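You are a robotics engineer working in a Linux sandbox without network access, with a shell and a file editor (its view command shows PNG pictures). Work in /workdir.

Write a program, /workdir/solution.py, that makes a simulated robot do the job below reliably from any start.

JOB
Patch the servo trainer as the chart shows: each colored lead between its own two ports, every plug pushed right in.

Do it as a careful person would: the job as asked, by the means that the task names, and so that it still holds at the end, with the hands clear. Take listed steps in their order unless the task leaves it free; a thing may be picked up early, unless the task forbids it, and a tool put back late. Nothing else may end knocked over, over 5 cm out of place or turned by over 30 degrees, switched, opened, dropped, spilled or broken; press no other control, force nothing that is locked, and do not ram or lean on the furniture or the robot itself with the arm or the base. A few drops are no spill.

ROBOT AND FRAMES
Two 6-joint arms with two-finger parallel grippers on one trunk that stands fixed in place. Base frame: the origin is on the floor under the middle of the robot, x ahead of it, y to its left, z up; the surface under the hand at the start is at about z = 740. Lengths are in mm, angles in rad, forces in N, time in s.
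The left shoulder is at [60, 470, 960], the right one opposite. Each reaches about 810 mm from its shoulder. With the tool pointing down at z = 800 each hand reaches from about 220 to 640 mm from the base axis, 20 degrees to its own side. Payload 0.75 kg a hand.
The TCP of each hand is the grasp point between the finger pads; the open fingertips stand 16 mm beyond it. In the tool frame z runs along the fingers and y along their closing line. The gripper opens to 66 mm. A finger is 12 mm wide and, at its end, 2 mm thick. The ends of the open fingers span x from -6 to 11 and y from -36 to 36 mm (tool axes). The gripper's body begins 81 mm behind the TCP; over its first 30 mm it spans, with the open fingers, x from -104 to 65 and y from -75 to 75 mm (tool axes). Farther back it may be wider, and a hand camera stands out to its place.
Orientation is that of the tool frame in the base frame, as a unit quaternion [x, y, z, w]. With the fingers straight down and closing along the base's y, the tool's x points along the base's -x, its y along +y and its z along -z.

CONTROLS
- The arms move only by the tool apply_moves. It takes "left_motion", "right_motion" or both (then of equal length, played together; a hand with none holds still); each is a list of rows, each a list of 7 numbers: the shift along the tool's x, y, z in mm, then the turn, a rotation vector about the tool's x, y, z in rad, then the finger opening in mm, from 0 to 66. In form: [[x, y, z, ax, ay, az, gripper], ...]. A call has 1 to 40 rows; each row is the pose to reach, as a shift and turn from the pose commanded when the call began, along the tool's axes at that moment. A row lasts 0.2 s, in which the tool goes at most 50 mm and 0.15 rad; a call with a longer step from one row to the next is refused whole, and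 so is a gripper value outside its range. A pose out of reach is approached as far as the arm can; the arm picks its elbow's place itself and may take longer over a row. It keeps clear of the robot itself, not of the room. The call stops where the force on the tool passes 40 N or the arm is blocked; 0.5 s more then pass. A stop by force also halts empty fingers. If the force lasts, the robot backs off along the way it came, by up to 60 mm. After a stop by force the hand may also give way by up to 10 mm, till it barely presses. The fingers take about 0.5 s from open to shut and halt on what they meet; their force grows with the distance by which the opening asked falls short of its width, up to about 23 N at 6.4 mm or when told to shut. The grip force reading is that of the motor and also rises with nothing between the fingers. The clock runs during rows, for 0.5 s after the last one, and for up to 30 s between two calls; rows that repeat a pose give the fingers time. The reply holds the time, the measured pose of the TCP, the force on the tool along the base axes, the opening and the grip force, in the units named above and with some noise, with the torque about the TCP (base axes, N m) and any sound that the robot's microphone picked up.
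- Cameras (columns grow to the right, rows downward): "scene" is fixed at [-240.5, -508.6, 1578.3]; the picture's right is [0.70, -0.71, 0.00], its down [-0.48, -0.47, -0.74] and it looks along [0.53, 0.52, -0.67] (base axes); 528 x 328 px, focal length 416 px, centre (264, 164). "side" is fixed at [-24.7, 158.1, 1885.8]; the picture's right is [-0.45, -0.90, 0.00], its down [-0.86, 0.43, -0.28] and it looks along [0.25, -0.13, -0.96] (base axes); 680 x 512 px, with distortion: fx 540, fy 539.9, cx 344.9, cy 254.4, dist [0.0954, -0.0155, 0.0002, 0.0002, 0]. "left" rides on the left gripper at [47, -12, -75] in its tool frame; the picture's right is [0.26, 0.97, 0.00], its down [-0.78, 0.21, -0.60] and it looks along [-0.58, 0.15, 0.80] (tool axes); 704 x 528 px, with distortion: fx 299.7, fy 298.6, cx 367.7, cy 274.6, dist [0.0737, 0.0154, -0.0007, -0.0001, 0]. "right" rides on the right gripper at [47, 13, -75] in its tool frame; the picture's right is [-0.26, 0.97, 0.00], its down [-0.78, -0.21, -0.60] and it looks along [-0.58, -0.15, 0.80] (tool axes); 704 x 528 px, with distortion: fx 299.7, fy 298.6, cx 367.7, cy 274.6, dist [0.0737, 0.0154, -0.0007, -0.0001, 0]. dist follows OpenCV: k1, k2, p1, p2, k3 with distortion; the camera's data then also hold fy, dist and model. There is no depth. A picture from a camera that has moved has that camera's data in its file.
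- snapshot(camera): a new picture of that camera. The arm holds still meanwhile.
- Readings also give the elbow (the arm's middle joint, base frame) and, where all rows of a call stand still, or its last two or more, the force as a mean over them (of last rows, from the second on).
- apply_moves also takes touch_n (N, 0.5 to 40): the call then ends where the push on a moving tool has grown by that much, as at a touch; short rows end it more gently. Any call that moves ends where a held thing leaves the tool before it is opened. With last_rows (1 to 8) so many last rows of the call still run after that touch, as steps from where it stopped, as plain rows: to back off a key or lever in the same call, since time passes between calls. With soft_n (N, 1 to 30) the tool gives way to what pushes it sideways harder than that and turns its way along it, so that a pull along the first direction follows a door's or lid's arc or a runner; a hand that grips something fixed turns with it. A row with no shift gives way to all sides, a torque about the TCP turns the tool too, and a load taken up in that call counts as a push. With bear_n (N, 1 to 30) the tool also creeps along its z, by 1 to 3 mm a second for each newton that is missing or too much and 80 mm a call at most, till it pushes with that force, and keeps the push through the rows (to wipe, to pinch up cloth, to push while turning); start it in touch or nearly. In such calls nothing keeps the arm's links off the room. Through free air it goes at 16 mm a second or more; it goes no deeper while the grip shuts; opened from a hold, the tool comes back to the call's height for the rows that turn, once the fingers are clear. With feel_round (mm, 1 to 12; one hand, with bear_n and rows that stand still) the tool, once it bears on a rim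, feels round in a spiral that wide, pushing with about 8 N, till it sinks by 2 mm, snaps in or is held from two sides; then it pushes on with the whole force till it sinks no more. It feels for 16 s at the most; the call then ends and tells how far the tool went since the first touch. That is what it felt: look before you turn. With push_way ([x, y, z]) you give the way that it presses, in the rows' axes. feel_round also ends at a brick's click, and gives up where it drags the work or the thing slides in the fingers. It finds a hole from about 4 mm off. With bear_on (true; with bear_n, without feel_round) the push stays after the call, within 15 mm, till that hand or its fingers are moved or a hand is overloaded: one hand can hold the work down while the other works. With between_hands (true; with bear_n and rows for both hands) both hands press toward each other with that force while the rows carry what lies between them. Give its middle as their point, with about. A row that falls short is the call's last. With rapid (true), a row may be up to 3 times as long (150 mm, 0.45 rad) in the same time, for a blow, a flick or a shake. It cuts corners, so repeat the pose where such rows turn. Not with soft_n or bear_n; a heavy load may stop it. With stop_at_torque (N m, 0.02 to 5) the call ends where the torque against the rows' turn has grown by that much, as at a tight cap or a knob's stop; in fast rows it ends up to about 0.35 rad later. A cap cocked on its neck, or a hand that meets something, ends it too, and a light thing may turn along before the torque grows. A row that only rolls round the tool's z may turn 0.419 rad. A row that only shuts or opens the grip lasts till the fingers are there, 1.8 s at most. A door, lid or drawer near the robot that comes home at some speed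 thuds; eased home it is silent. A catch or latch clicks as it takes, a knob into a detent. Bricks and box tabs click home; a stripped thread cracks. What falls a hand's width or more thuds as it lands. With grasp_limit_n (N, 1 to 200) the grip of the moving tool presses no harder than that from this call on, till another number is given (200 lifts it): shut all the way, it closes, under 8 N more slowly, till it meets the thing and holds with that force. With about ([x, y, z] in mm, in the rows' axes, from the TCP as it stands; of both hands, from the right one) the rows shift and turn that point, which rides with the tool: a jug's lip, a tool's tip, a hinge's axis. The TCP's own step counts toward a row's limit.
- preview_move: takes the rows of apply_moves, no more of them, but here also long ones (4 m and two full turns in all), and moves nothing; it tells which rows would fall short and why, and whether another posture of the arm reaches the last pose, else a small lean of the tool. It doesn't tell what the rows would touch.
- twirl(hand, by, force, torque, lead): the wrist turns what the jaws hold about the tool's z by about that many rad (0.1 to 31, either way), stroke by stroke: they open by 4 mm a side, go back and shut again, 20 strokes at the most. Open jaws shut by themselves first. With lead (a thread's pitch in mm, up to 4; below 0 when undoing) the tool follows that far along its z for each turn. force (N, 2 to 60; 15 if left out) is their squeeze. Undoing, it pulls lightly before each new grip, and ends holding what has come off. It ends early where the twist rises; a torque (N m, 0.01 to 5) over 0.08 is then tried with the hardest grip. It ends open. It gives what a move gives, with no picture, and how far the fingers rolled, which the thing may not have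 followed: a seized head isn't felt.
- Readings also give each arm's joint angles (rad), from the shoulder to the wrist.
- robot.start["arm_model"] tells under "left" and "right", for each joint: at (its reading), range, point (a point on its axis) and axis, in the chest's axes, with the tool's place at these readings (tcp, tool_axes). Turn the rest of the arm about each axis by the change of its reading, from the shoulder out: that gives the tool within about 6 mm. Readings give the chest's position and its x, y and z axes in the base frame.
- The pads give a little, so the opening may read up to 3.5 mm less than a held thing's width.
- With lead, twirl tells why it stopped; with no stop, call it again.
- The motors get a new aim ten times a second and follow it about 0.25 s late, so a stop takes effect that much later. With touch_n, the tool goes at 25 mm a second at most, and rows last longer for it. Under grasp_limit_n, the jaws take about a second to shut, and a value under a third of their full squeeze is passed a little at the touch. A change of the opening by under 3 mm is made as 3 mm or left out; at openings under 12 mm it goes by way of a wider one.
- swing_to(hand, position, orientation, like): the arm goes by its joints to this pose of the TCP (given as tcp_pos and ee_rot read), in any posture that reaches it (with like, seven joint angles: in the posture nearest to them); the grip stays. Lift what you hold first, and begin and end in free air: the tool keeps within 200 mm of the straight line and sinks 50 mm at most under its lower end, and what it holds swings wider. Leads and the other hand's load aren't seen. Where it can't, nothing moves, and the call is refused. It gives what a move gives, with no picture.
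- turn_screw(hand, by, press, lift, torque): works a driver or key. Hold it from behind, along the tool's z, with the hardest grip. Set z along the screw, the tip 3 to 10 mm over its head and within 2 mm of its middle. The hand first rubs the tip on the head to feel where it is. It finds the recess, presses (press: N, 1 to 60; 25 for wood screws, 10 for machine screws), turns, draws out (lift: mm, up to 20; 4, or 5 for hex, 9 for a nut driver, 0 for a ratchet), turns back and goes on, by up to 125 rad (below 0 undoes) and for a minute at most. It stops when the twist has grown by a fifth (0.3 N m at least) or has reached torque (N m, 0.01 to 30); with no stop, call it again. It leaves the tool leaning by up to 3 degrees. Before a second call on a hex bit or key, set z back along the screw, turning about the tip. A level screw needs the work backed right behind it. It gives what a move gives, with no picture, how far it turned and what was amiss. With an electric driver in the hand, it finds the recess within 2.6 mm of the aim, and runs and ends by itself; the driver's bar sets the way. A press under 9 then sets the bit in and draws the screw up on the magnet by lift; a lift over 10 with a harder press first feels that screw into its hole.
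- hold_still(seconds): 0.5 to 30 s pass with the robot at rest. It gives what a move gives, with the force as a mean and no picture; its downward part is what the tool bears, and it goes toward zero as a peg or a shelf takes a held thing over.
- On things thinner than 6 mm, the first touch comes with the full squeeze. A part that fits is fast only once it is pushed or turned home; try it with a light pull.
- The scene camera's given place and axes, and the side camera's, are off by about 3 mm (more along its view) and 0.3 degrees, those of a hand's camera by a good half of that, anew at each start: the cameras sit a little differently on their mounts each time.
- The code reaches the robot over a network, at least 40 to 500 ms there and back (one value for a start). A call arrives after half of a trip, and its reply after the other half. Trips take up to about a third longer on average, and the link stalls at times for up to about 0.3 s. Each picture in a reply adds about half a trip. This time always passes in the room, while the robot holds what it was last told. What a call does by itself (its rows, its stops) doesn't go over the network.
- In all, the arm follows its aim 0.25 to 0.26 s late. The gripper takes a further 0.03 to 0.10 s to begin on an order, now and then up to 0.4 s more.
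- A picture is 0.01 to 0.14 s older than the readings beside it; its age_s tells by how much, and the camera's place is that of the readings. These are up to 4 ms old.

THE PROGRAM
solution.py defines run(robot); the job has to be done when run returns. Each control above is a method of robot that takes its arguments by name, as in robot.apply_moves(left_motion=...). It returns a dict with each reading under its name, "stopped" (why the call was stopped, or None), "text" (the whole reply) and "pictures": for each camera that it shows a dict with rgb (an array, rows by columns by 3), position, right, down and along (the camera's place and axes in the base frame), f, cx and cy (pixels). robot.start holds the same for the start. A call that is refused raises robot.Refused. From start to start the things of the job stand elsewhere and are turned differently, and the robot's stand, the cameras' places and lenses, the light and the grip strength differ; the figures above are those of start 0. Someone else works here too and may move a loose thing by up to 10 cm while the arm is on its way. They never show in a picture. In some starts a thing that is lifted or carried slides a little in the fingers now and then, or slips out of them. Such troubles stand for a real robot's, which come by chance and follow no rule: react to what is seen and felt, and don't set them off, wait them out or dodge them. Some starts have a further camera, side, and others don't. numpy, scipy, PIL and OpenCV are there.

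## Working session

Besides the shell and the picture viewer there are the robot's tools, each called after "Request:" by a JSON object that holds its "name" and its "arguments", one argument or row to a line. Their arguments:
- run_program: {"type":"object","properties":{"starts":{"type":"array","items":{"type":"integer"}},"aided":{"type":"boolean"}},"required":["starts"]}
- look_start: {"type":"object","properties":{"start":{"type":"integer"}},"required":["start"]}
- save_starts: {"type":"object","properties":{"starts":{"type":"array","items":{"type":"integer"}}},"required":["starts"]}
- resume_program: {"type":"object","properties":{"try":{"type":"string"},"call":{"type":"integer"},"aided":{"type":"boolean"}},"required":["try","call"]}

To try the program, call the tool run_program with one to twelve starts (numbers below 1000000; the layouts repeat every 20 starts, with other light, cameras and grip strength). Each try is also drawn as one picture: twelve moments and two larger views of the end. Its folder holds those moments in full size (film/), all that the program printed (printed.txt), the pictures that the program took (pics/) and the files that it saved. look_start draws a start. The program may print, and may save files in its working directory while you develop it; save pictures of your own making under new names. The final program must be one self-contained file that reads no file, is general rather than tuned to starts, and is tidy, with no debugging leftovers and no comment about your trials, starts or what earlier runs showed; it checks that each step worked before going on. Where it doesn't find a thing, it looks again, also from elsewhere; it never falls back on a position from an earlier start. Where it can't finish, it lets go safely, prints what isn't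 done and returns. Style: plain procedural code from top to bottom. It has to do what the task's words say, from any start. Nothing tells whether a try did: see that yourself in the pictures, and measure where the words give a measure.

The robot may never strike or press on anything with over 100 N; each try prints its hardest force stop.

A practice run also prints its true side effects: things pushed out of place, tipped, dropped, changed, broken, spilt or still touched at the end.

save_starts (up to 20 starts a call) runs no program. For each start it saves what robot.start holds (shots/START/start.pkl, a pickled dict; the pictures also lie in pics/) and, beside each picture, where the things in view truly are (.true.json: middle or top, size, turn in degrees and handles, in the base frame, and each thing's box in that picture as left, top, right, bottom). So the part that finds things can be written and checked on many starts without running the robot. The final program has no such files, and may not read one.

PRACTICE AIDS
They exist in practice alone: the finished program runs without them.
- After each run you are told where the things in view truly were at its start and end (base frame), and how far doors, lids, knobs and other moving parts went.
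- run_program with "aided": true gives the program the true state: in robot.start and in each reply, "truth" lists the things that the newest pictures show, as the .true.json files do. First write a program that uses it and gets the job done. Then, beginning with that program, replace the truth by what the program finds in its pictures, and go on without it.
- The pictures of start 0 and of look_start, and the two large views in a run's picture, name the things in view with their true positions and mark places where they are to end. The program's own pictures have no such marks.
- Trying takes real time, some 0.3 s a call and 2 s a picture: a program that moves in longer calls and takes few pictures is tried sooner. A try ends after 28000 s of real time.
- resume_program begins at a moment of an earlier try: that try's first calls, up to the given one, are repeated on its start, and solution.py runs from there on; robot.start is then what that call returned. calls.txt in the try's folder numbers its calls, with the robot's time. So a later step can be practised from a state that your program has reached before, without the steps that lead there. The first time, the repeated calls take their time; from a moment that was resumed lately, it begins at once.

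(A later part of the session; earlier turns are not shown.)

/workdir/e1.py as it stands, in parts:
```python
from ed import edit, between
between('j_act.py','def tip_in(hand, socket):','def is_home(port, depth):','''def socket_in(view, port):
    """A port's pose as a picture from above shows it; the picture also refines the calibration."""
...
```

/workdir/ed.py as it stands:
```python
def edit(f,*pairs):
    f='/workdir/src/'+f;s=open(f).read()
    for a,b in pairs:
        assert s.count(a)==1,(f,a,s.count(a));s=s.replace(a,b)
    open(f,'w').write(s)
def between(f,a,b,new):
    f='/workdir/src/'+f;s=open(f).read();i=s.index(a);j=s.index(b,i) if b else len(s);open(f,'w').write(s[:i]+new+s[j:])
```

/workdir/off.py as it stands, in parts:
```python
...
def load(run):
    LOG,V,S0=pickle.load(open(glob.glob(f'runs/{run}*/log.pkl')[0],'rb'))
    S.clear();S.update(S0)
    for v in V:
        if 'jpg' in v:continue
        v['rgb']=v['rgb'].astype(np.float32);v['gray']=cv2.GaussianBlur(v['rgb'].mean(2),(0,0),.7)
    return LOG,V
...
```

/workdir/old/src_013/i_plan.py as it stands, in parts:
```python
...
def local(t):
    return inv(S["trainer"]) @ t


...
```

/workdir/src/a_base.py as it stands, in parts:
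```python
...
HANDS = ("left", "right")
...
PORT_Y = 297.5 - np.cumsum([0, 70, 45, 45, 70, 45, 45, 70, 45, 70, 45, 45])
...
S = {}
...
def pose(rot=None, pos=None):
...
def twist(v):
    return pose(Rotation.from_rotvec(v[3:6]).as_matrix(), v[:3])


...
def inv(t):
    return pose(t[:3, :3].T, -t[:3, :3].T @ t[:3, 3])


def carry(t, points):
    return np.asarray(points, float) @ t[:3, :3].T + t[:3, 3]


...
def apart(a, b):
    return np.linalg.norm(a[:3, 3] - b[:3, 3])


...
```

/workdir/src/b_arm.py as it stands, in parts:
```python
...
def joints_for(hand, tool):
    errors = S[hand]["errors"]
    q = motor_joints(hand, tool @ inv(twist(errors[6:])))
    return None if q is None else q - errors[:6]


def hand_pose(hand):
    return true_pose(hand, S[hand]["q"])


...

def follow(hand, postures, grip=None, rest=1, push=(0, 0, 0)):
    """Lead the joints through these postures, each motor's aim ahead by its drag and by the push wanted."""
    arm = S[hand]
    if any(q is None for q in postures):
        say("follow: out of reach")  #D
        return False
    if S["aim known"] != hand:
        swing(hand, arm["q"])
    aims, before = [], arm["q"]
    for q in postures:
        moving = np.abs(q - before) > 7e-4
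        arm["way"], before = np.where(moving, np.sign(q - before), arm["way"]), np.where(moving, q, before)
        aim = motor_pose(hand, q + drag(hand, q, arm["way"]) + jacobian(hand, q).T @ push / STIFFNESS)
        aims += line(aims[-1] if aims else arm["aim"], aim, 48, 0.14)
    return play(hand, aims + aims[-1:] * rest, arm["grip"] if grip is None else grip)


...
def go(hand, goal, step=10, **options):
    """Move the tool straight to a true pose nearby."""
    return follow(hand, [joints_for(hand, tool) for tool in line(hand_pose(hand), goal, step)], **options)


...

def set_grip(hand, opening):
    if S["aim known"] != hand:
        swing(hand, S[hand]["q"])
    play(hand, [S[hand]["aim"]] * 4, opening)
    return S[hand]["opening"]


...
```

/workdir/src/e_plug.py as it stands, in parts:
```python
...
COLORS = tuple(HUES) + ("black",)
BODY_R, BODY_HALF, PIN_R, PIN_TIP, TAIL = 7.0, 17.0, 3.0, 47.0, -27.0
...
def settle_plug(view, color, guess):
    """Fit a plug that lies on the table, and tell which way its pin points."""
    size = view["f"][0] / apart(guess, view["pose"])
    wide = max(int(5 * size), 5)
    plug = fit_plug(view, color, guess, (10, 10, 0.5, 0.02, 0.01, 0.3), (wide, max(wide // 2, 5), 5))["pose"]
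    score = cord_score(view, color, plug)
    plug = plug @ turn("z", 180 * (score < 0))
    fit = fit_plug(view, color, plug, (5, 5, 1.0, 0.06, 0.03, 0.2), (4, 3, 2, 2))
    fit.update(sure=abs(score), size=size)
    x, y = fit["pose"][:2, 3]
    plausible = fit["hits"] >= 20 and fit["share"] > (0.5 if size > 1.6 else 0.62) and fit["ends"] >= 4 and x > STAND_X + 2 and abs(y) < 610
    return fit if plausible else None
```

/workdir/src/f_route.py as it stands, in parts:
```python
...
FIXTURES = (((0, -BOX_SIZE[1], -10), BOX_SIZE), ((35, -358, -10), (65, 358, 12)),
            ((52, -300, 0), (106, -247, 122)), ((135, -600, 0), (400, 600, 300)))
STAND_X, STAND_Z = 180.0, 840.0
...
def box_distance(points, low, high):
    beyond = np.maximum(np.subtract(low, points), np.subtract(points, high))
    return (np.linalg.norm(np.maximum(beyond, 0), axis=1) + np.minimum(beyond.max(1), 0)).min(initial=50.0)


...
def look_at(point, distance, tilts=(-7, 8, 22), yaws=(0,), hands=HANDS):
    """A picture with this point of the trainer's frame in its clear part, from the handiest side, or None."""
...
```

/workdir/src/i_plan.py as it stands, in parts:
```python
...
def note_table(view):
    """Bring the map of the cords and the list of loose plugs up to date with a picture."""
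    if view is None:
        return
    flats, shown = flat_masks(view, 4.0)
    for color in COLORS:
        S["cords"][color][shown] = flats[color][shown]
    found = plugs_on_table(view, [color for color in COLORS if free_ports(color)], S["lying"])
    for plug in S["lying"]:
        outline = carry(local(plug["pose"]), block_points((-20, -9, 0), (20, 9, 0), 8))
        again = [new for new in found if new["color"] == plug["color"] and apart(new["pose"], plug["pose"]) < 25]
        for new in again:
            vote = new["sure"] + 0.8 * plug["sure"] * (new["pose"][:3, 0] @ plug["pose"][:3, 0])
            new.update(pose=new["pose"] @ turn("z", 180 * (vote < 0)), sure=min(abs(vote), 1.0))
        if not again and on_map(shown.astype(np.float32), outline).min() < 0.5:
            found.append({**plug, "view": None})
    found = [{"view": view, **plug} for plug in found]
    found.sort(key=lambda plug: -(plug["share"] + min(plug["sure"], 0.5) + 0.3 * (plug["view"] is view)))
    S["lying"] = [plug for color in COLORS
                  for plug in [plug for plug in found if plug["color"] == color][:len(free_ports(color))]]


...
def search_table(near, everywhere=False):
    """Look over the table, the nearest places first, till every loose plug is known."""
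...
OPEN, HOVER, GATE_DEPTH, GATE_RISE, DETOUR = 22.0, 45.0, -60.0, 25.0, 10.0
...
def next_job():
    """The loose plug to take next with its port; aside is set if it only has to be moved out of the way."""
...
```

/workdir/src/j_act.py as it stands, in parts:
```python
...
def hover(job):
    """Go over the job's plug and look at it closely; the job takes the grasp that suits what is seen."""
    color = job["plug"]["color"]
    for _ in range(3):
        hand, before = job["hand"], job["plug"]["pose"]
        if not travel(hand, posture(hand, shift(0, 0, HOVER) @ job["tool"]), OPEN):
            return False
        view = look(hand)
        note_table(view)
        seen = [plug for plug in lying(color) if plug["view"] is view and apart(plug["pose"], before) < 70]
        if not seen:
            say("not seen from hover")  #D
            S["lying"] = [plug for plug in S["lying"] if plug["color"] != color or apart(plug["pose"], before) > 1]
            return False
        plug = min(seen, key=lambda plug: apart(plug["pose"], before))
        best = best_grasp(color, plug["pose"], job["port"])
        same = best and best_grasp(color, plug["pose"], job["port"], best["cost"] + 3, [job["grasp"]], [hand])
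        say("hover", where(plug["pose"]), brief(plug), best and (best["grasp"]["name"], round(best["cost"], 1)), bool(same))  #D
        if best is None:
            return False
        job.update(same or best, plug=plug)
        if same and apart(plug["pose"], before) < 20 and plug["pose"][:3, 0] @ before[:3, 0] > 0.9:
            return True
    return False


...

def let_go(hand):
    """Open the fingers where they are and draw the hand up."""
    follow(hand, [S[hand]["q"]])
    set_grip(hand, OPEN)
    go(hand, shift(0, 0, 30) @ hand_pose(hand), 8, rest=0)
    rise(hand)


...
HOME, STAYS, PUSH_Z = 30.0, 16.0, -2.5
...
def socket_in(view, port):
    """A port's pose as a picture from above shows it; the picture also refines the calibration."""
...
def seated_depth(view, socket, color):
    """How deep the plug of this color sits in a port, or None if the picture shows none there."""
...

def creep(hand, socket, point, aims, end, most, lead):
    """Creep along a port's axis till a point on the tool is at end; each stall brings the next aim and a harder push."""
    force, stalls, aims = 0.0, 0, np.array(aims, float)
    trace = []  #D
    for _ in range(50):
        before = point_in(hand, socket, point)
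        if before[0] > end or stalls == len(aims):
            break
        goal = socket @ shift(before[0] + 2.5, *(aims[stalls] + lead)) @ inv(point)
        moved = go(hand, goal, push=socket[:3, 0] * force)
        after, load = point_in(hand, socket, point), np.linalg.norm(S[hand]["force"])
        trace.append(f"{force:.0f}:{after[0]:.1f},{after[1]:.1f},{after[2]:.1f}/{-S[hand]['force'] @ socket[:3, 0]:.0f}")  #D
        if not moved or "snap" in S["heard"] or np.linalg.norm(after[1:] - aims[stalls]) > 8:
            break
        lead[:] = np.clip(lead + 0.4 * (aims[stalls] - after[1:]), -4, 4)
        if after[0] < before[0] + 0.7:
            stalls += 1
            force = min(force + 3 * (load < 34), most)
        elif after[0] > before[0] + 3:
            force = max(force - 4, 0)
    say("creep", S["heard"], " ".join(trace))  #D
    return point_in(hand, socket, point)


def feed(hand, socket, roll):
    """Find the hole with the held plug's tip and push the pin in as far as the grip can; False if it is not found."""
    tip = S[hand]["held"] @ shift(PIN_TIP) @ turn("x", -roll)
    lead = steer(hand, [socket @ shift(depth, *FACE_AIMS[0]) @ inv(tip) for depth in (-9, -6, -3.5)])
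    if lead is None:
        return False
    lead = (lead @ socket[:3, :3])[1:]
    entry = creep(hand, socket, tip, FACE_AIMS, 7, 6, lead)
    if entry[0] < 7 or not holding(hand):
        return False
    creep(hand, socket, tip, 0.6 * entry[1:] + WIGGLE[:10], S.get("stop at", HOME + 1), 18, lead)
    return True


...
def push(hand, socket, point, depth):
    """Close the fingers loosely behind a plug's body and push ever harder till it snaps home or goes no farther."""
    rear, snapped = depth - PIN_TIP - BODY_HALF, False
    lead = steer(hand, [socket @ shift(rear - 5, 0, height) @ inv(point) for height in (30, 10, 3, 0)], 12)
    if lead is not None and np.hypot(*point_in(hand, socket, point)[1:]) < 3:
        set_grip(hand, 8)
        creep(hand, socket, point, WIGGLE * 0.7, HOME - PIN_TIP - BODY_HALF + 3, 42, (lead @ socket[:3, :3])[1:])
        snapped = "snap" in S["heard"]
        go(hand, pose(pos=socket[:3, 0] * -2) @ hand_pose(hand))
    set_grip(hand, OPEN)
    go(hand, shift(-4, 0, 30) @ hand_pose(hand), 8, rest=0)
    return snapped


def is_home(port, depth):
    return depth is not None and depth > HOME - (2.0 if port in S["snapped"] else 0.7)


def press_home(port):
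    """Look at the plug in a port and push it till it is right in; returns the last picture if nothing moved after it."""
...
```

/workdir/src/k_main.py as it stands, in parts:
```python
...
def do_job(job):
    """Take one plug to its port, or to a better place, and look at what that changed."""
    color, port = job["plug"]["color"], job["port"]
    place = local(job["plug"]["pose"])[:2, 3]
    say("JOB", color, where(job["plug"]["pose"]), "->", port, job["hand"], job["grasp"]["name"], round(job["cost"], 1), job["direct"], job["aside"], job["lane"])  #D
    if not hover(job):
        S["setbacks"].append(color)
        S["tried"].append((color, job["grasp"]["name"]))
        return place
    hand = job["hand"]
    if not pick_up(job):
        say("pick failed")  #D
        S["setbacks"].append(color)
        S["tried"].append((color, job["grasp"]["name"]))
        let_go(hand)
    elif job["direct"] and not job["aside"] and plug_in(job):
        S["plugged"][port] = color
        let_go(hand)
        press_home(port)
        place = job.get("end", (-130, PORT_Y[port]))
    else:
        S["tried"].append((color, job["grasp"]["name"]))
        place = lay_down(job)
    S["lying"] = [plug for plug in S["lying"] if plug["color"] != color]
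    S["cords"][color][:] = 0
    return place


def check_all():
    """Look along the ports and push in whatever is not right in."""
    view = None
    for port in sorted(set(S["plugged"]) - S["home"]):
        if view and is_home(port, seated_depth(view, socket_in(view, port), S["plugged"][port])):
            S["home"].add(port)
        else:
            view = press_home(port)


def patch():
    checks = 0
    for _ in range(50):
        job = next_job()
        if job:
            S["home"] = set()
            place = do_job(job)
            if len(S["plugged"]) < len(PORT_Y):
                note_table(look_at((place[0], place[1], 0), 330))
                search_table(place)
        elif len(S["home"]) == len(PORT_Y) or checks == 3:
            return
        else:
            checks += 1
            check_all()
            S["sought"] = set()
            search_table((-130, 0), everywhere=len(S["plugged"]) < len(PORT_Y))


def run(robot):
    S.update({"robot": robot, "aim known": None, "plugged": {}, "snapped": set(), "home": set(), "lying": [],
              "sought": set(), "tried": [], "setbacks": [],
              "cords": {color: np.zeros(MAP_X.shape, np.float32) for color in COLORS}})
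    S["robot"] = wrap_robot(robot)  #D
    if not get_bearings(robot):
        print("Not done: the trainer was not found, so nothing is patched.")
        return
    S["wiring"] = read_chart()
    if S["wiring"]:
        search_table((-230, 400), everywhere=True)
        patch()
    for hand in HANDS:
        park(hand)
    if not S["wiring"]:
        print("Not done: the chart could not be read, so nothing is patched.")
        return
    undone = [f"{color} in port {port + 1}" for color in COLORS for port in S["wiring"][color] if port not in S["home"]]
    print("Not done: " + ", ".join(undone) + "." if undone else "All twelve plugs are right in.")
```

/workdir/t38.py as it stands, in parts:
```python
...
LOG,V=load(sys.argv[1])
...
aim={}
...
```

```bash
cd /workdir; cat runs/016_start23/log.txt | cut -c1-420
```

```text
[110 v0] socket 356 0.94 [ 0.3 -0.1  0.1]
[112 v1] socket 185 0.95 [ 0.3 -0.   0. ]
[114 v2] hover (-123,334,6.7,93) h46 s0.98 e22 r8 p17 t5 ((-3, 25, 0, 0), np.float32(3.9)) True
[119 v2] grip [ 0.8 -0.1  0.3] 12.9 [-6.8  4.4  5.2]
[125 v3] PORT 2 (0.0, 0)
[125 v3] grip check h19 s0.86 e16 r6 p11 t4 50 [1.7 0.1 1.3] [ 0.6 -1.4 -0.2] tip [ 1.7 -0.1  2.5]
[125 v3] ring 25 [0.  0.  0.1] 0.0
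[136 v3] creep  0:-2.8,0.9,0.9/-8 0:-1.9,1.0,0.6/8 0:0.0,0.4,1.5/4 0:1.3,-0.2,0.2/8 0:3.1,-0.1,1.9/-6 0:4.6,0.1,1.6/7 0:5.6,0.0,1.0/8 0:8.8,-0.2,1.1/7
[142 v3] creep  0:9.8,-0.2,0.9/13 0:11.1,-0.2,0.8/12 0:11.4,-0.3,0.7/14 3:12.2,-0.1,0.5/15 3:14.6,-0.4,1.0/10 3:16.7,-0.2,0.9/10
[144 v4] seated orange 16.9 h23 s0.96 e18 r6 p2 t0
[144 v4] RESULT 2 True 16.930581197712456 [17.  -0.5 -0.1]
[150 v5] PORT 2 (0.0, 0)
[150 v5] grip check h22 s0.92 e18 r7 p9 t4 53 [-0.3 -0.   0.4] [ 0.2 -1.   0. ] tip [-0.3  0.   1.2]
[150 v5] ring 28 [ 0.  -0.2  0.3] -0.0
[160 v5] creep  0:-3.7,1.0,0.4/8 0:-2.2,0.1,0.3/7 0:-0.5,-0.8,-0.1/8 0:1.0,-0.3,1.4/1 0:3.2,-0.1,1.4/8 0:6.9,-0.2,1.4/9 0:9.1,-0.3,0.9/8
[165 v5] creep  0:9.7,-0.3,0.9/11 3:11.2,-0.1,0.9/13 3:13.7,-0.1,1.4/9 3:14.8,-0.1,1.2/10 3:17.5,-0.2,1.0/7
[167 v6] seated orange 17.2 h18 s0.64 e14 r1 p2 t0
[167 v6] RESULT 2 True 17.235768330021585 [17.7 -0.3 -0. ]
[173 v7] PORT 2 (0.0, 0)
[173 v7] grip check h22 s0.92 e18 r7 p6 t0 46 [-0.2 -0.1  0.3] [ 0.8 -1.3 -0.1] tip [-0.2 -0.1  1.3]
[173 v7] ring 23 [ 0.  -0.1  0.2] 0.0
[182 v7] creep  0:-2.4,-0.6,0.8/7 3:1.8,0.8,2.6/1 0:2.3,-0.4,1.3/9 3:5.9,-0.0,0.8/9 0:6.6,-0.1,0.6/9 3:9.1,-0.1,0.7/9
[188 v7] creep  0:9.9,0.0,0.8/11 0:10.6,-0.2,0.5/11 0:10.7,-0.2,0.5/12 3:11.6,0.1,0.5/9 3:13.3,-0.2,0.7/10 3:15.7,0.0,0.8/12
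[190 v8] seated orange 15.9 h24 s1.00 e19 r6 p3 t0
[190 v8] RESULT 2 True 15.874788588658589 [16.  -0.3 -0.3]
[196 v9] PORT 3 (0.0, 0)
[196 v9] grip check h24 s1.00 e18 r7 p8 t3 53 [-0.1  0.   0.4] [-1.  -1.   0.1] tip [-0.2  0.1  1.2]
[196 v9] ring 25 [ 0.  -0.1  0.1] 0.0
[207 v9] creep  0:-1.9,-0.5,0.2/8 0:-0.5,-0.9,-0.8/9 0:0.5,-0.4,-0.0/-6 0:3.0,0.0,2.1/-1 0:4.3,0.0,2.0/6 0:4.6,0.2,2.0/7 3:6.4,0.3,1.9/10 3:8.6,-0.0,1.9/10
[213 v9] creep  0:9.4,0.1,1.8/12 0:10.4,-0.2,1.4/8 0:10.6,-0.1,1.3/13 3:11.0,0.0,1.2/13 6:13.3,0.0,1.5/11 6:16.4,0.1,1.4/12
[215 v10] seated orange 17.1 h26 s0.96 e20 r8 p3 t0
[215 v10] RESULT 3 True 17.148311457562215 [16.8 -0.2  0.6]
[221 v11] PORT 4 (np.float64(1.6838495352812135), -10)
[221 v11] grip check h21 s0.88 e18 r7 p13 t4 56 [-0.1  0.   0.3] [ 0.5 -0.2  0. ] tip [-0.1  0.1  0.5]
[221 v11] ring 27 [ 0.  -0.   0.3] 0.0
[230 v11] creep  0:-1.7,-0.6,1.6/8 0:0.0,-1.8,2.1/9 0:0.2,0.3,-0.9/4 3:2.8,0.6,2.5/5 3:6.5,0.7,2.6/8 0:7.9,0.4,2.1/12
[236 v11] creep  0:8.9,-0.3,1.6/9 0:10.1,-0.2,1.7/7 0:10.3,-0.2,1.6/6 3:10.8,0.3,1.2/12 6:12.5,0.5,1.3/13 6:16.9,0.2,1.3/7
[238 v12] seated orange 17.5 h23 s0.88 e21 r8 p2 t0
[238 v12] RESULT 4 True 17.47454730453353 [17.1 -0.2  0.7]
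[244 v13] PORT 5 (np.float64(3.0559079103133113), -20)
[244 v13] grip check h22 s0.92 e18 r7 p11 t1 52 [-0.2 -0.1  0.2] [-0.8 -0.5 -0.3] tip [-0.2 -0.3  0.6]
[244 v13] ring 31 [ 0.  -0.   0.8] 0.1
[249 v13] creep  0:-0.3,-2.1,5.3/3 0:-0.3,1.4,-8.2/9
[251 v14] seated orange 26.9 h1 s0.05 e1 r1 p1 t0
[251 v14] RESULT 5 False None [ -1.2   3.8 -16.8]
[253 v14] skip 6
[253 v14] skip 7
[257 v15] PORT 2 (0.0, 0)
[257 v15] grip check h21 s0.88 e18 r7 p11 t4 54 [-0.1 -0.  -0. ] [-1.2 -0.4  0.2] tip [-0.1  0.1  0.3]
[257 v15] ring 26 [ 0.  -0.1  0.2] 0.0
[266 v15] creep  0:-0.7,-1.1,2.4/8 0:0.6,-0.3,1.1/7 0:1.0,-0.8,0.6/9 3:2.4,0.1,1.7/-2 3:4.6,0.4,1.7/8 3:7.1,0.1,1.4/8
[272 v15] creep  0:8.4,-0.2,1.4/10 0:9.5,-0.0,1.3/6 0:9.9,-0.2,0.7/10 3:10.9,-0.1,0.4/18 3:11.2,-0.1,0.2/10 6:15.4,-0.2,0.8/14
[274 v16] seated orange 16.5 h24 s0.92 e19 r5 p4 t0
[274 v16] RESULT 2 True 16.476962833640016 [16.  -0.7 -0.1]
[280 v17] PORT 3 (0.0, 0)
[280 v17] grip check h22 s0.92 e17 r6 p14 t5 58 [0.2 0.  0.4] [ 0.4 -0.9  0.1] tip [0.2 0.1 1.1]
[280 v17] ring 30 [ 0.  -0.4  0.4] 0.0
[290 v17] creep  0:-1.9,-0.6,2.8/0 0:-0.2,-1.5,3.0/5 0:0.1,1.0,-0.1/8 3:1.5,1.3,0.6/8 3:3.1,0.4,1.2/10 3:6.0,0.5,1.1/10 3:8.8,0.4,1.1/9
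[295 v17] creep  0:9.3,0.2,1.0/10 3:11.2,0.2,0.8/7 3:11.4,0.2,0.5/5 6:11.7,0.3,1.1/3 9:15.7,0.9,2.7/-1
[297 v18] seated orange 16.5 h21 s0.84 e18 r8 p2 t0
[297 v18] RESULT 3 True 16.546889611904703 [15.9  0.3  1.6]
[303 v19] PORT 4 (np.float64(2.0156175861554573), -10)
[303 v19] grip check h25 s1.00 e19 r8 p13 t3 60 [-0.4 -0.1 -0.2] [ 0.4 -0.5 -0.2] tip [-0.4 -0.2  0.2]
[303 v19] ring 29 [ 0.  -0.1  0.8] 0.0
[312 v19] creep  0:-2.0,0.4,0.6/10 0:-0.1,-0.1,1.6/10 0:0.8,-0.6,1.0/9 0:0.9,-0.5,0.9/12 3:3.6,0.7,2.8/3 3:7.3,0.5,2.8/9
[319 v19] creep  0:8.8,0.0,2.5/12 0:9.4,-0.5,0.8/14 3:10.7,-0.6,0.8/12 3:11.1,-0.4,1.4/10 6:11.4,-0.1,1.7/14 9:14.9,0.8,2.8/-4 5:15.6,0.5,2.2/15
[321 v20] seated orange 17.2 h24 s0.86 e20 r8 p3 t0
[321 v20] RESULT 4 True 17.186628756132677 [15.8  0.2  1.6]
[327 v21] PORT 5 (np.float64(3.4284907095110344), -20)
[327 v21] grip check h22 s0.88 e18 r8 p14 t5 59 [-0.1  0.  -0.1] [ 0.6 -0.1 -0.1] tip [-0.1 -0.  -0. ]
[327 v21] ring 30 [0.  0.  0.6] 0.1
[336 v21] creep  0:-2.8,-0.5,0.9/9 0:-1.5,-0.3,0.8/10 0:-0.9,-0.1,1.2/-6 3:2.0,1.2,2.8/1 3:6.7,1.5,2.4/10 0:9.1,0.0,1.5/12
[341 v21] creep  0:9.6,-0.8,0.1/16 3:10.1,-0.5,0.6/-1 6:11.0,-0.1,0.6/-5 6:12.7,-0.1,0.6/14 6:15.1,0.5,1.5/3
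[343 v22] seated orange 16.9 h17 s0.59 e13 r3 p3 t0
[343 v22] RESULT 5 True 16.855491739719696 [15.6 -0.   0.9]
[345 v22] skip 6
[349 v23] PORT 2 (0.0, 0)
[349 v23] grip check h23 s0.92 e19 r8 p10 t3 55 [ 0.  -0.   0.1] [ 0.5 -0.1  0.1] tip [0.  0.  0.2]
[349 v23] ring 27 [ 0.  -0.2  0.5] 0.1
[361 v23] creep  0:-2.6,1.0,0.5/8 0:-1.7,0.4,1.1/7 0:-0.0,1.0,1.3/8 0:0.7,-0.8,0.9/9 0:1.5,-0.6,0.9/8 0:3.7,0.0,1.1/-10 0:4.0,-0.1,0.8/9 3:5.2,0.2,1.4/8 3:8.2,-0.2,1.7/10
[365 v23] creep  0:8.8,-0.3,1.0/11 3:13.6,0.0,1.2/5 0:14.6,0.0,1.1/12 0:15.4,-0.3,1.0/12
[367 v24] seated orange 16.5 h23 s0.85 e19 r5 p3 t0
[367 v24] RESULT 2 True 16.53876302380445 [15.7 -0.4  0.5]
[373 v25] PORT 2 (0.0, 0)
[373 v25] grip check h25 s0.96 e19 r9 p9 t2 55 [-0.1 -0.   0.1] [ 1.1 -0.5  0.1] tip [-0.1  0.   0.5]
[373 v25] ring 29 [ 0.  -0.2  0.1] 0.1
[382 v25] creep  0:-0.5,-0.5,0.6/9 0:0.6,0.2,0.2/8 0:1.0,-0.3,0.4/11 3:1.4,-0.3,0.9/-2 6:3.8,0.3,2.1/-0 6:10.1,0.3,3.8/13
[388 v25] creep  0:10.7,-0.5,1.3/12 3:11.0,-0.5,1.4/-1 6:13.0,-0.0,1.7/-3 6:13.3,0.4,2.0/13 9:14.8,0.5,2.5/15 9:15.5,0.6,2.5/13
[390 v26] seated orange 17.0 h24 s0.89 e19 r9 p3 t0
[390 v26] RESULT 2 True 17.020256292860154 [15.8 -0.   1.7]
[396 v27] PORT 3 (0.0, 0)
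[396 v27] grip check h25 s0.93 e20 r9 p13 t3 61 [-0.   0.1 -0.2] [-0.6  0.1 -0.3] tip [-0.  -0.2 -0.2]
[396 v27] ring 30 [ 0.  -0.2  0.5] 0.0
[406 v27] creep  0:-2.8,1.0,0.4/9 0:-0.9,0.5,1.8/8 0:0.5,-1.7,1.8/10 0:0.5,-1.7,1.7/14 3:2.2,0.3,2.5/-9 3:4.4,0.3,2.3/9 3:7.0,0.4,2.2/9
[412 v27] creep  0:8.1,-0.0,2.1/10 0:8.5,-0.4,1.4/12 3:10.7,-0.3,1.5/14 3:13.7,-0.2,1.6/12 0:14.8,-0.4,0.9/13 0:15.1,-0.5,0.6/15
[414 v28] seated orange 15.4 h17 s0.59 e15 r1 p4 t0
[414 v28] RESULT 3 True 15.374789351690879 [15.2 -0.7 -0.1]
[420 v29] PORT 4 (np.float64(1.912377920601426), -10)
[420 v29] grip check h25 s0.93 e20 r9 p13 t3 61 [-0.1 -0.   0.2] [ 0.7 -1.   0.3] tip [-0.1  0.2  1.1]
[420 v29] ring 27 [0.  0.1 0.5] 0.0
[428 v29] creep  0:-3.9,1.6,0.5/6 3:0.8,1.9,2.2/10 0:1.8,0.3,0.9/11 0:2.1,-0.6,0.6/14 3:7.6,-0.1,0.7/9
[434 v29] creep  0:8.8,-0.5,0.3/12 0:8.9,-0.6,0.2/14 3:10.4,-0.5,0.2/16 3:10.7,-0.7,-0.2/15 6:11.2,-0.7,0.2/0 9:15.2,0.5,1.4/-4
[436 v30] seated orange 16.1 h26 s0.93 e21 r8 p4 t0
[436 v30] RESULT 4 True 16.1467081482823 [15.5 -0.   0.7]
[442 v31] PORT 5 (np.float64(3.3070050720442885), -20)
[442 v31] grip check h26 s0.96 e21 r9 p11 t2 60 [-0.1  0.   0.1] [-0.5 -0.5 -0. ] tip [-0.1 -0.   0.5]
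[442 v31] ring 28 [0.  0.2 0.8] 0.1
[450 v31] creep  0:0.4,-0.1,3.6/1 0:0.8,-1.7,0.2/14 3:1.7,-1.5,1.1/-6 3:5.2,0.7,1.8/-10 0:8.4,0.3,1.6/10
[454 v31] creep  0:9.1,-0.0,1.2/14 3:9.7,0.4,2.0/1 6:11.8,0.6,1.4/14 6:17.3,0.9,1.7/16
[456 v32] seated orange 18.2 h17 s0.65 e13 r4 p2 t0
[456 v32] RESULT 5 True 18.248127669204223 [17.7 -0.   1.2]
[458 v32] skip 6
[462 v33] PORT 2 (0.0, 0)
[462 v33] grip check h24 s0.96 e18 r8 p10 t0 52 [ 0. -0. -0.] [ 0.3 -0.2  0. ] tip [ 0.  -0.   0.1]
[462 v33] ring 28 [ 0.  -0.   0.3] 0.1
[472 v33] creep  0:-0.6,0.1,0.2/8 0:0.9,-0.7,0.2/9 0:1.1,-0.6,0.6/6 3:4.4,0.2,2.8/-4 0:5.7,-0.2,2.4/10 0:6.4,-0.1,2.5/10 0:8.2,-0.3,2.0/6
[478 v33] creep  0:9.0,-0.2,1.7/12 0:9.2,-0.3,1.6/9 3:11.2,-0.2,1.7/9 3:13.0,-0.2,1.8/11 3:14.8,-0.4,1.6/12 3:16.4,-0.2,1.7/12
[480 v34] seated orange 17.1 h26 s0.93 e20 r8 p3 t0
[480 v34] RESULT 2 True 17.083100015101877 [16.6 -0.6  1. ]
[482 v34] lay down at (-135,160,9.8,0)
```

```bash
cd /workdir; cat t38.py; python3 t38.py 016_start23 132 145 5 | cut -c1-220
```

```text
exec(open('off.py').read())
LOG,V=load(sys.argv[1])
a,b=int(sys.argv[2]),int(sys.argv[3]);port=int(sys.argv[4])
aim={}
# reconstruct the commanded pose
from scipy.spatial.transform import Rotation as R
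prev=None
for i,(n,k,r) in enumerate(LOG[:b]):
    if n=='snapshot':
        if i>=a-1: print(i+1,'snap')
        continue
    hand=k.get('hand') or [x for x in k if x.endswith('_motion')][0][:-7]
    take_readings(r)
    if n=='swing_to': aim[hand]=pose(R.from_quat(k['orientation']).as_matrix(),k['position'])
    else: aim[hand]=aim[hand]@twist(np.array(k[hand+'_motion'][-1][:6]))
    if r['stopped']: aim[hand]=read_pose(hand,r)
    if i>=a-1:
        q=S[hand]['q'];qa=motor_joints(hand,aim[hand]);T=hand_pose(hand);fr=port_pose(port)
        lo,hi=drag(hand,q,-np.ones(6)),drag(hand,q,np.ones(6))
        dq=(q-prev)*1000 if prev is not None else 0*q
        f=lambda x,w=5:' '.join(f'{v:{w}.0f}' for v in x)
        f1=lambda x:' '.join(f'{v:6.1f}' for v in x)
        print(i+1,n[:2],len(k.get(hand+'_motion',[])),'tcp',f1((inv(fr)@T)[:3,3]),'|F',f(S[hand]['force'],3),'|dq',f(dq,4),'|lead',f((qa-q)*1000,4),'|band2',f([lo[1]*1000,hi[1]*1000,lo[2]*1000,hi[2]*1000],3))
    prev=S[hand]['q']
print(q)Traceback (most recent call last):
  File "/workdir/t38.py", line 15, in <module>
    else: aim[hand]=aim[hand]@twist(np.array(k[hand+'_motion'][-1][:6]))
                    ~~~^^^^^^
KeyError: 'left'
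```

```bash
cd /workdir; python3 - <<'EOF'
s=open('t38.py').read()
s=s.replace("prev=None\n","prev=None\nbase=S['calls']-len(LOG);a-=base;b-=base\nfor h in HANDS:\n    A=S[h]['aim']\n    for n,k,r in LOG[::-1]:\n        if h+'_motion' in k: A=A@inv(twist(np.array(k[h+'_motion'][-1][:6])))\n    aim[h]=A\n",1).replace("print(i+1,","print(i+1+base,")
open('t38.py','w').write(s)
EOF
python3 t38.py 016_start23 240 253 5 | cut -c1-220; python3 t38.py 016_start23 324 343 5 | cut -c1-220
```

```text
240 ap 6 tcp -111.6   48.6   27.9 |F   7 -11  -4 |dq   71 -119  158  -45  -32  111 |lead    3  -47    2   -1   -7    4 |band2 -46  -3 -13   3
241 ap 5 tcp -110.5    3.3   32.1 |F  -4   6   3 |dq   13   45  -71  104 -123   -8 |lead    4  -11    0   -0  -17   -2 |band2 -47  -3 -14   3
242 ap 5 tcp  -84.9    4.4   12.4 |F  -6  11   3 |dq  -44   76  -72   44  -16  -77 |lead    0   -4  -18   -3   -2   -0 |band2 -47  -3 -14   3
243 ap 3 tcp  -67.6    2.1    8.7 |F  -9  11   2 |dq  -23   47  -78   21   29  -44 |lead   -4   -6  -14    7    3   -8 |band2 -48  -3 -14   3
244 snap
245 ap 2 tcp  -62.4    3.4    8.2 |F  -9  11   2 |dq   -8   16  -37    8   39  -11 |lead   -4   -6  -14    9    0  -13 |band2 -48  -3 -14   3
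246 ap 2 tcp  -58.7    2.9    9.7 |F  -9  11   2 |dq   -5    7  -19    7   11  -11 |lead   -4   -5  -14    8    0  -13 |band2 -49  -3 -14   3
247 ap 2 tcp  -55.3    2.9    9.5 |F  -9  12   1 |dq   -5    8  -15    6    7  -10 |lead   -3   -8  -12    7    0  -11 |band2 -49  -3 -14   3
248 ap 2 tcp  -52.3    0.8   14.6 |F  -3   2  -3 |dq   -3    0  -18    8   10  -10 |lead   -2  -52    1    1  -15   -5 |band2 -49  -3 -14   3
249 ap 2 tcp  -52.2    4.5    1.7 |F  -9  10   2 |dq   -6   20    3   12   -8  -19 |lead   -1  -19    7   -6   -7    6 |band2 -49  -3 -14   3
250 ap 2 tcp  -53.0    7.3   -5.8 |F -10  11   2 |dq   -3   11   -0    8    4   -9 |lead    2  -14    3   -4   -8    6 |band2 -49  -3 -14   3
251 snap
252 ap 3 tcp  -66.1    8.9  -10.0 |F  11 -14  -6 |dq   18  -20   53  -19  -21   36 |lead    3  -56    7   -2   -9    0 |band2 -48  -3 -14   3
253 ap 8 tcp -111.7    5.7   26.6 |F   9 -11  -4 |dq   79 -159  188  -95  -55  155 |lead    4  -47   -6   -2    2   -1 |band2 -47  -3 -13   3
[ 1.   0.7  1.4 -0.2  0.5  1.2]
324 ap 5 tcp -111.5    5.8   32.4 |F  -6  10   2 |dq   12   32  -48  111 -136  -21 |lead    3   -1  -19    6   -9   -4 |band2 -47  -3 -14   3
325 ap 5 tcp  -84.6    3.3   11.9 |F  -8  10   2 |dq  -41   92 -101   36    4  -71 |lead   -2   -8  -12    4   -1   -2 |band2 -48  -3 -14   3
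326 ap 3 tcp  -66.4    3.8    8.4 |F -10  12   2 |dq  -29   42  -70   27   25  -50 |lead   -2   -5  -18    1    4    1 |band2 -48  -3 -14   3
327 snap
328 ap 2 tcp  -60.8    3.6    7.8 |F  -9  11   2 |dq   -9   12  -20   12    4   -8 |lead   -2   -9   -7    7  -14   -9 |band2 -49  -3 -14   3
329 ap 2 tcp  -58.5    2.9    9.1 |F -10  12   2 |dq   -3    2   -7    6   -1   -8 |lead   -3   -6  -17    5    6  -10 |band2 -49  -3 -14   3
330 ap 2 tcp  -55.3    3.5   10.1 |F -10  11   1 |dq   -6    4  -11    5    7  -10 |lead   -2   -4  -20    4    7   -8 |band2 -49  -3 -14   3
331 ap 2 tcp  -54.2    2.5   10.1 |F  -9  11   1 |dq    0    5   -9   -2    2    2 |lead   -4   -5  -17    7    8  -12 |band2 -49  -3 -14   3
332 ap 2 tcp  -52.8    2.8   10.3 |F -10  12   2 |dq   -3    7  -17    7   19  -10 |lead   -2  -10   -4    2   -9   -4 |band2 -49  -3 -14   3
333 ap 2 tcp  -52.3    3.0   10.6 |F   6 -10  -5 |dq   -1   -2    3   -0   -5   -0 |lead   -4  -52    4    4  -10   -7 |band2 -49  -3 -14   3
334 ap 2 tcp  -49.3    4.3   12.0 |F  -1  -4  -6 |dq   -6   -1   -1    5   -2   -7 |lead   -8  -51  -16   -5   -8   -1 |band2 -49  -3 -14   3
335 ap 2 tcp  -44.7    4.7   11.3 |F -10  11   1 |dq   -6    9  -15   -2    3  -10 |lead   -6   -4  -18   -8    4    4 |band2 -49  -3 -14   3
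336 ap 2 tcp  -42.3    2.9   10.9 |F -12  15   5 |dq   -2   15  -29    7   18    3 |lead   -0   -3  -13    3   -1   -8 |band2 -49  -3 -14   3
337 ap 2 tcp  -41.7    2.1    9.7 |F -16  19   4 |dq   -1    9  -15    7   12   -6 |lead   -2   -5  -10   -2   -8   -7 |band2 -49  -3 -14   3
338 ap 2 tcp  -41.3    2.5    9.9 |F   1  -5  -6 |dq    1   -1    1  -11   -2    4 |lead  -14  -53    3   -3  -15  -13 |band2 -49  -3 -14   3
339 ap 2 tcp  -40.3    2.9    9.9 |F   5 -13  -3 |dq   -3   -2    4    8   -8   -8 |lead  -22  -52   -5   -6   -8   -6 |band2 -49  -3 -14   3
340 ap 2 tcp  -38.6    2.9   10.0 |F -14  11   2 |dq   -2    8  -18   -1   16   -2 |lead  -22  -11   -9   -4  -14   -7 |band2 -49  -3 -14   3
341 ap 2 tcp  -36.2    3.5   10.6 |F  -3  -3  -6 |dq   -3    0   -1   -3   -5   -3 |lead  -21  -54    0    0  -12   -7 |band2 -49  -3 -14   3
342 ap 2 tcp  -36.1    3.4   10.8 |F  -0   0  -6 |dq   -1    0   -1    5    0   -4 |lead    0  -49    4   -1   -4    1 |band2 -49  -3 -14   3
343 snap
[ 0.9  0.9  1.  -0.1  0.7  0.9]
```

```bash
cd /workdir; cat > e2.py <<'EOF'
from ed import edit, between
edit('b_arm.py',
('''def follow(hand, postures, grip=None, rest=1, push=(0, 0, 0)):
    """Lead the joints through these postures, each motor's aim ahead by its drag and by the push wanted."""
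''','''def follow(hand, postures, grip=None, rest=1, push=(0, 0, 0), origin=None):
    """Lead the joints through these postures, each motor's aim ahead by its drag and by the push wanted."""
'''),
('aims, before = [], arm["q"]\n','aims, before = [], arm["q"] if origin is None else origin\n'),
('''def set_grip(hand, opening):''','''def relax(hand):
    """Stop pushing: each motor aims at the place where its joint is."""
    S[hand]["way"] = np.zeros(6)
    follow(hand, [S[hand]["q"]])


def set_grip(hand, opening):'''))
edit('j_act.py',
('''    follow(hand, [S[hand]["q"]])
    set_grip(hand, OPEN)''','''    relax(hand)
    set_grip(hand, OPEN)'''),
('''            follow(hand, [S[hand]["q"]])
            depth''','''            relax(hand)
            depth'''),
('''        moved = go(hand, goal, push=socket[:3, 0] * force)
''','''        behind = joints_for(hand, pose(pos=socket[:3, 0] * -run_up) @ hand_pose(hand))
        moved = follow(hand, [joints_for(hand, goal)], push=socket[:3, 0] * force, origin=behind)
'''),
('def creep(hand, socket, point, aims, end, most, lead):','def creep(hand, socket, point, aims, end, most, lead, run_up=4.0):'),
('FACE_AIMS, 7, 6, lead)','FACE_AIMS, 7, 6, lead, 1.0)'),
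('S.get("stop at", HOME + 1)','HOME + 1'),
('''            S["lying"] = [plug for plug in S["lying"] if plug["color"] != color or apart(plug["pose"], before) > 1]
''','''            S["lying"] = [plug for plug in S["lying"] if plug["color"] != color or apart(plug["pose"], before) > 1]
            S["phantoms"][color].append(before)
'''))
edit('i_plan.py',
('''    found = [{"view": view, **plug} for plug in found]
''','''    found = [{"view": view, **plug} for plug in found
             if sum(apart(plug["pose"], place) < 20 for place in S["phantoms"][plug["color"]]) < 2]
'''))
edit('e_plug.py',
('''    plausible = fit["hits"] >= 20 and fit["share"] > (0.5 if size > 1.6 else 0.62) and fit["ends"] >= 4 and x > STAND_X + 2 and abs(y) < 610
    return fit if plausible else None''','''    matches = fit["hits"] >= 20 and fit["share"] > (0.5 if size > 1.6 else 0.62) and fit["ends"] >= 4
    free = box_distance(carry(local(fit["pose"]), [(TAIL, 0, 0), (-TAIL, 0, 0)]), *FIXTURES[0]) > -2
    return fit if matches and free and x > STAND_X + 2 and abs(y) < 610 else None'''))
between('k_main.py','def check_all():','def run(robot):','''def check_all():
    """Look along the ports and push in whatever is not right in; again after any push."""
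    for _ in range(3):
        view, pushes, S["home"] = None, S["pushes"], set()
        for port in sorted(S["plugged"]):
            if view and is_home(port, seated_depth(view, socket_in(view, port), S["plugged"][port])):
                S["home"].add(port)
            else:
                view = press_home(port)
        if S["pushes"] == pushes:
            break


def patch():
    """Plug in all that can be reached, check it, and search again while something is left to do."""
    for _ in range(3):
        for _ in range(40):
            job = next_job()
            if job is None:
                break
            place = do_job(job)
            if len(S["plugged"]) < len(PORT_Y):
                note_table(look_at((place[0], place[1], 0), 330))
                search_table(place)
        check_all()
        if len(S["home"]) == len(PORT_Y):
            return
        S["sought"] = set()
        search_table((-130, 0), everywhere=len(S["plugged"]) < len(PORT_Y))


''')
edit('k_main.py',
('"sought": set(), "tried": [], "setbacks": [],','"sought": set(), "tried": [], "setbacks": [], "pushes": 0, "phantoms": {color: [] for color in COLORS},'),
('''        let_go(hand)
        press_home(port)
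''','''        let_go(hand)
        if port not in S["snapped"]:
            press_home(port)
'''),
('''    S["cords"][color][:] = 0
''','''    S["cords"][color][:], S["phantoms"][color] = 0, []
'''))
edit('j_act.py',('''    rear, snapped = depth - PIN_TIP - BODY_HALF, False
''','''    rear, snapped = depth - PIN_TIP - BODY_HALF, False
    S["pushes"] += 1
'''))
EOF
python3 e2.py; ./mk.sh; cat > lay.py <<'EOF'
import json,glob
for k in range(20):
    f=glob.glob(f'shots/{k}/pics/*scene.true.json')
    if not f: print(k,'none');continue
    t=json.load(open(f[0]));t=t if isinstance(t,list) else t.get('things',t)
    print(k,' '.join(f"{x['name'][:3]}({x['centre'][0]:.0f},{x['centre'][1]:.0f})" for x in t if 'plug' in x['name']))
EOF
python3 lay.py
```

```text
1750 solution.py
0 red(236,517) red(214,212) yel(408,-117) yel(386,-422) blu(286,-24) blu(317,-329) bla(298,487) bla(269,182) gre(394,205) gre(434,-320)
1 red(252,480) red(247,174) yel(313,-65) yel(362,-367) blu(254,-68) blu(296,-371) bla(344,529) bla(453,243) gre(378,260) gre(450,-257)
2 red(273,508) red(283,202) yel(334,-22) yel(340,-328) blu(259,-57) blu(286,-362) bla(316,355) bla(267,53) gre(355,381) gre(341,-145)
3 red(262,352) red(251,46) yel(314,-118) yel(309,-424) blu(256,-105) blu(249,-411) bla(343,404) bla(327,99) gre(492,278) gre(465,-247)
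4 red(253,419) red(271,113) yel(389,-9) yel(323,-307) blu(315,47) blu(277,-257) bla(369,448) bla(380,143) gre(473,180) gre(446,-345)
5 red(213,313) red(219,7) yel(416,-252) yel(324,-543) blu(253,-61) blu(224,-365) bla(286,337) bla(277,31) gre(422,94) gre(322,-422)
6 red(268,350) red(275,44) yel(331,-150) yel(383,-451) blu(289,-49) blu(295,-355) bla(371,454) bla(332,151) gre(385,148) gre(453,-373)
7 red(198,429) red(234,125) yel(400,-82) yel(314,-376) blu(201,19) blu(225,-286) bla(282,514) bla(275,208) gre(315,330) gre(314,-196)
8 red(269,434) red(274,128) yel(473,-111) yel(379,-402) blu(294,-94) blu(284,-400) bla(393,523) bla(447,222) gre(365,312) gre(463,-204)
9 red(256,419) red(275,113) yel(437,-147) yel(446,-453) blu(342,-100) blu(359,-405) bla(492,312) bla(320,116) gre(414,248) gre(504,-267)
10 red(252,390) red(248,84) yel(327,-29) yel(308,-334) blu(338,-140) blu(340,-446) bla(332,396) bla(321,91) gre(478,380) gre(439,-145)
11 red(247,349) red(246,43) yel(322,-49) yel(367,-352) blu(291,42) blu(270,-263) bla(297,479) bla(331,175) gre(435,263) gre(484,-261)
12 red(365,496) red(286,201) yel(332,-100) yel(371,-404) blu(253,-49) blu(288,-353) bla(406,506) bla(390,204) gre(471,353) gre(382,-166)
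13 red(246,528) red(251,222) yel(313,-11) yel(360,-314) blu(246,13) blu(267,-292) bla(304,447) bla(388,153) gre(464,350) gre(472,-172)
14 red(217,311) red(230,6) yel(284,-181) yel(302,-487) blu(230,-132) blu(247,-437) bla(283,326) bla(277,20) gre(322,280) gre(318,-246)
15 red(215,400) red(225,94) yel(277,-108) yel(300,-413) blu(241,-77) blu(224,-382) bla(293,372) bla(332,69) gre(394,260) gre(436,-251)
16 red(255,428) red(262,122) yel(320,-23) yel(308,-328) blu(272,-14) blu(251,-319) bla(334,429) bla(386,128) gre(506,164) gre(492,-361)
17 red(277,392) red(288,86) yel(318,-143) yel(363,-446) blu(252,-104) blu(285,-408) bla(345,348) bla(438,61) gre(448,281) gre(434,-245)
18 red(271,449) red(261,143) yel(262,46) yel(312,-256) blu(263,-47) blu(270,-353) bla(314,386) bla(333,81) gre(473,187) gre(468,-339)
19 red(251,367) red(263,62) yel(443,-142) yel(361,-437) blu(336,-51) blu(287,-353) bla(299,445) bla(307,139) gre(488,303) gre(365,-206)
```

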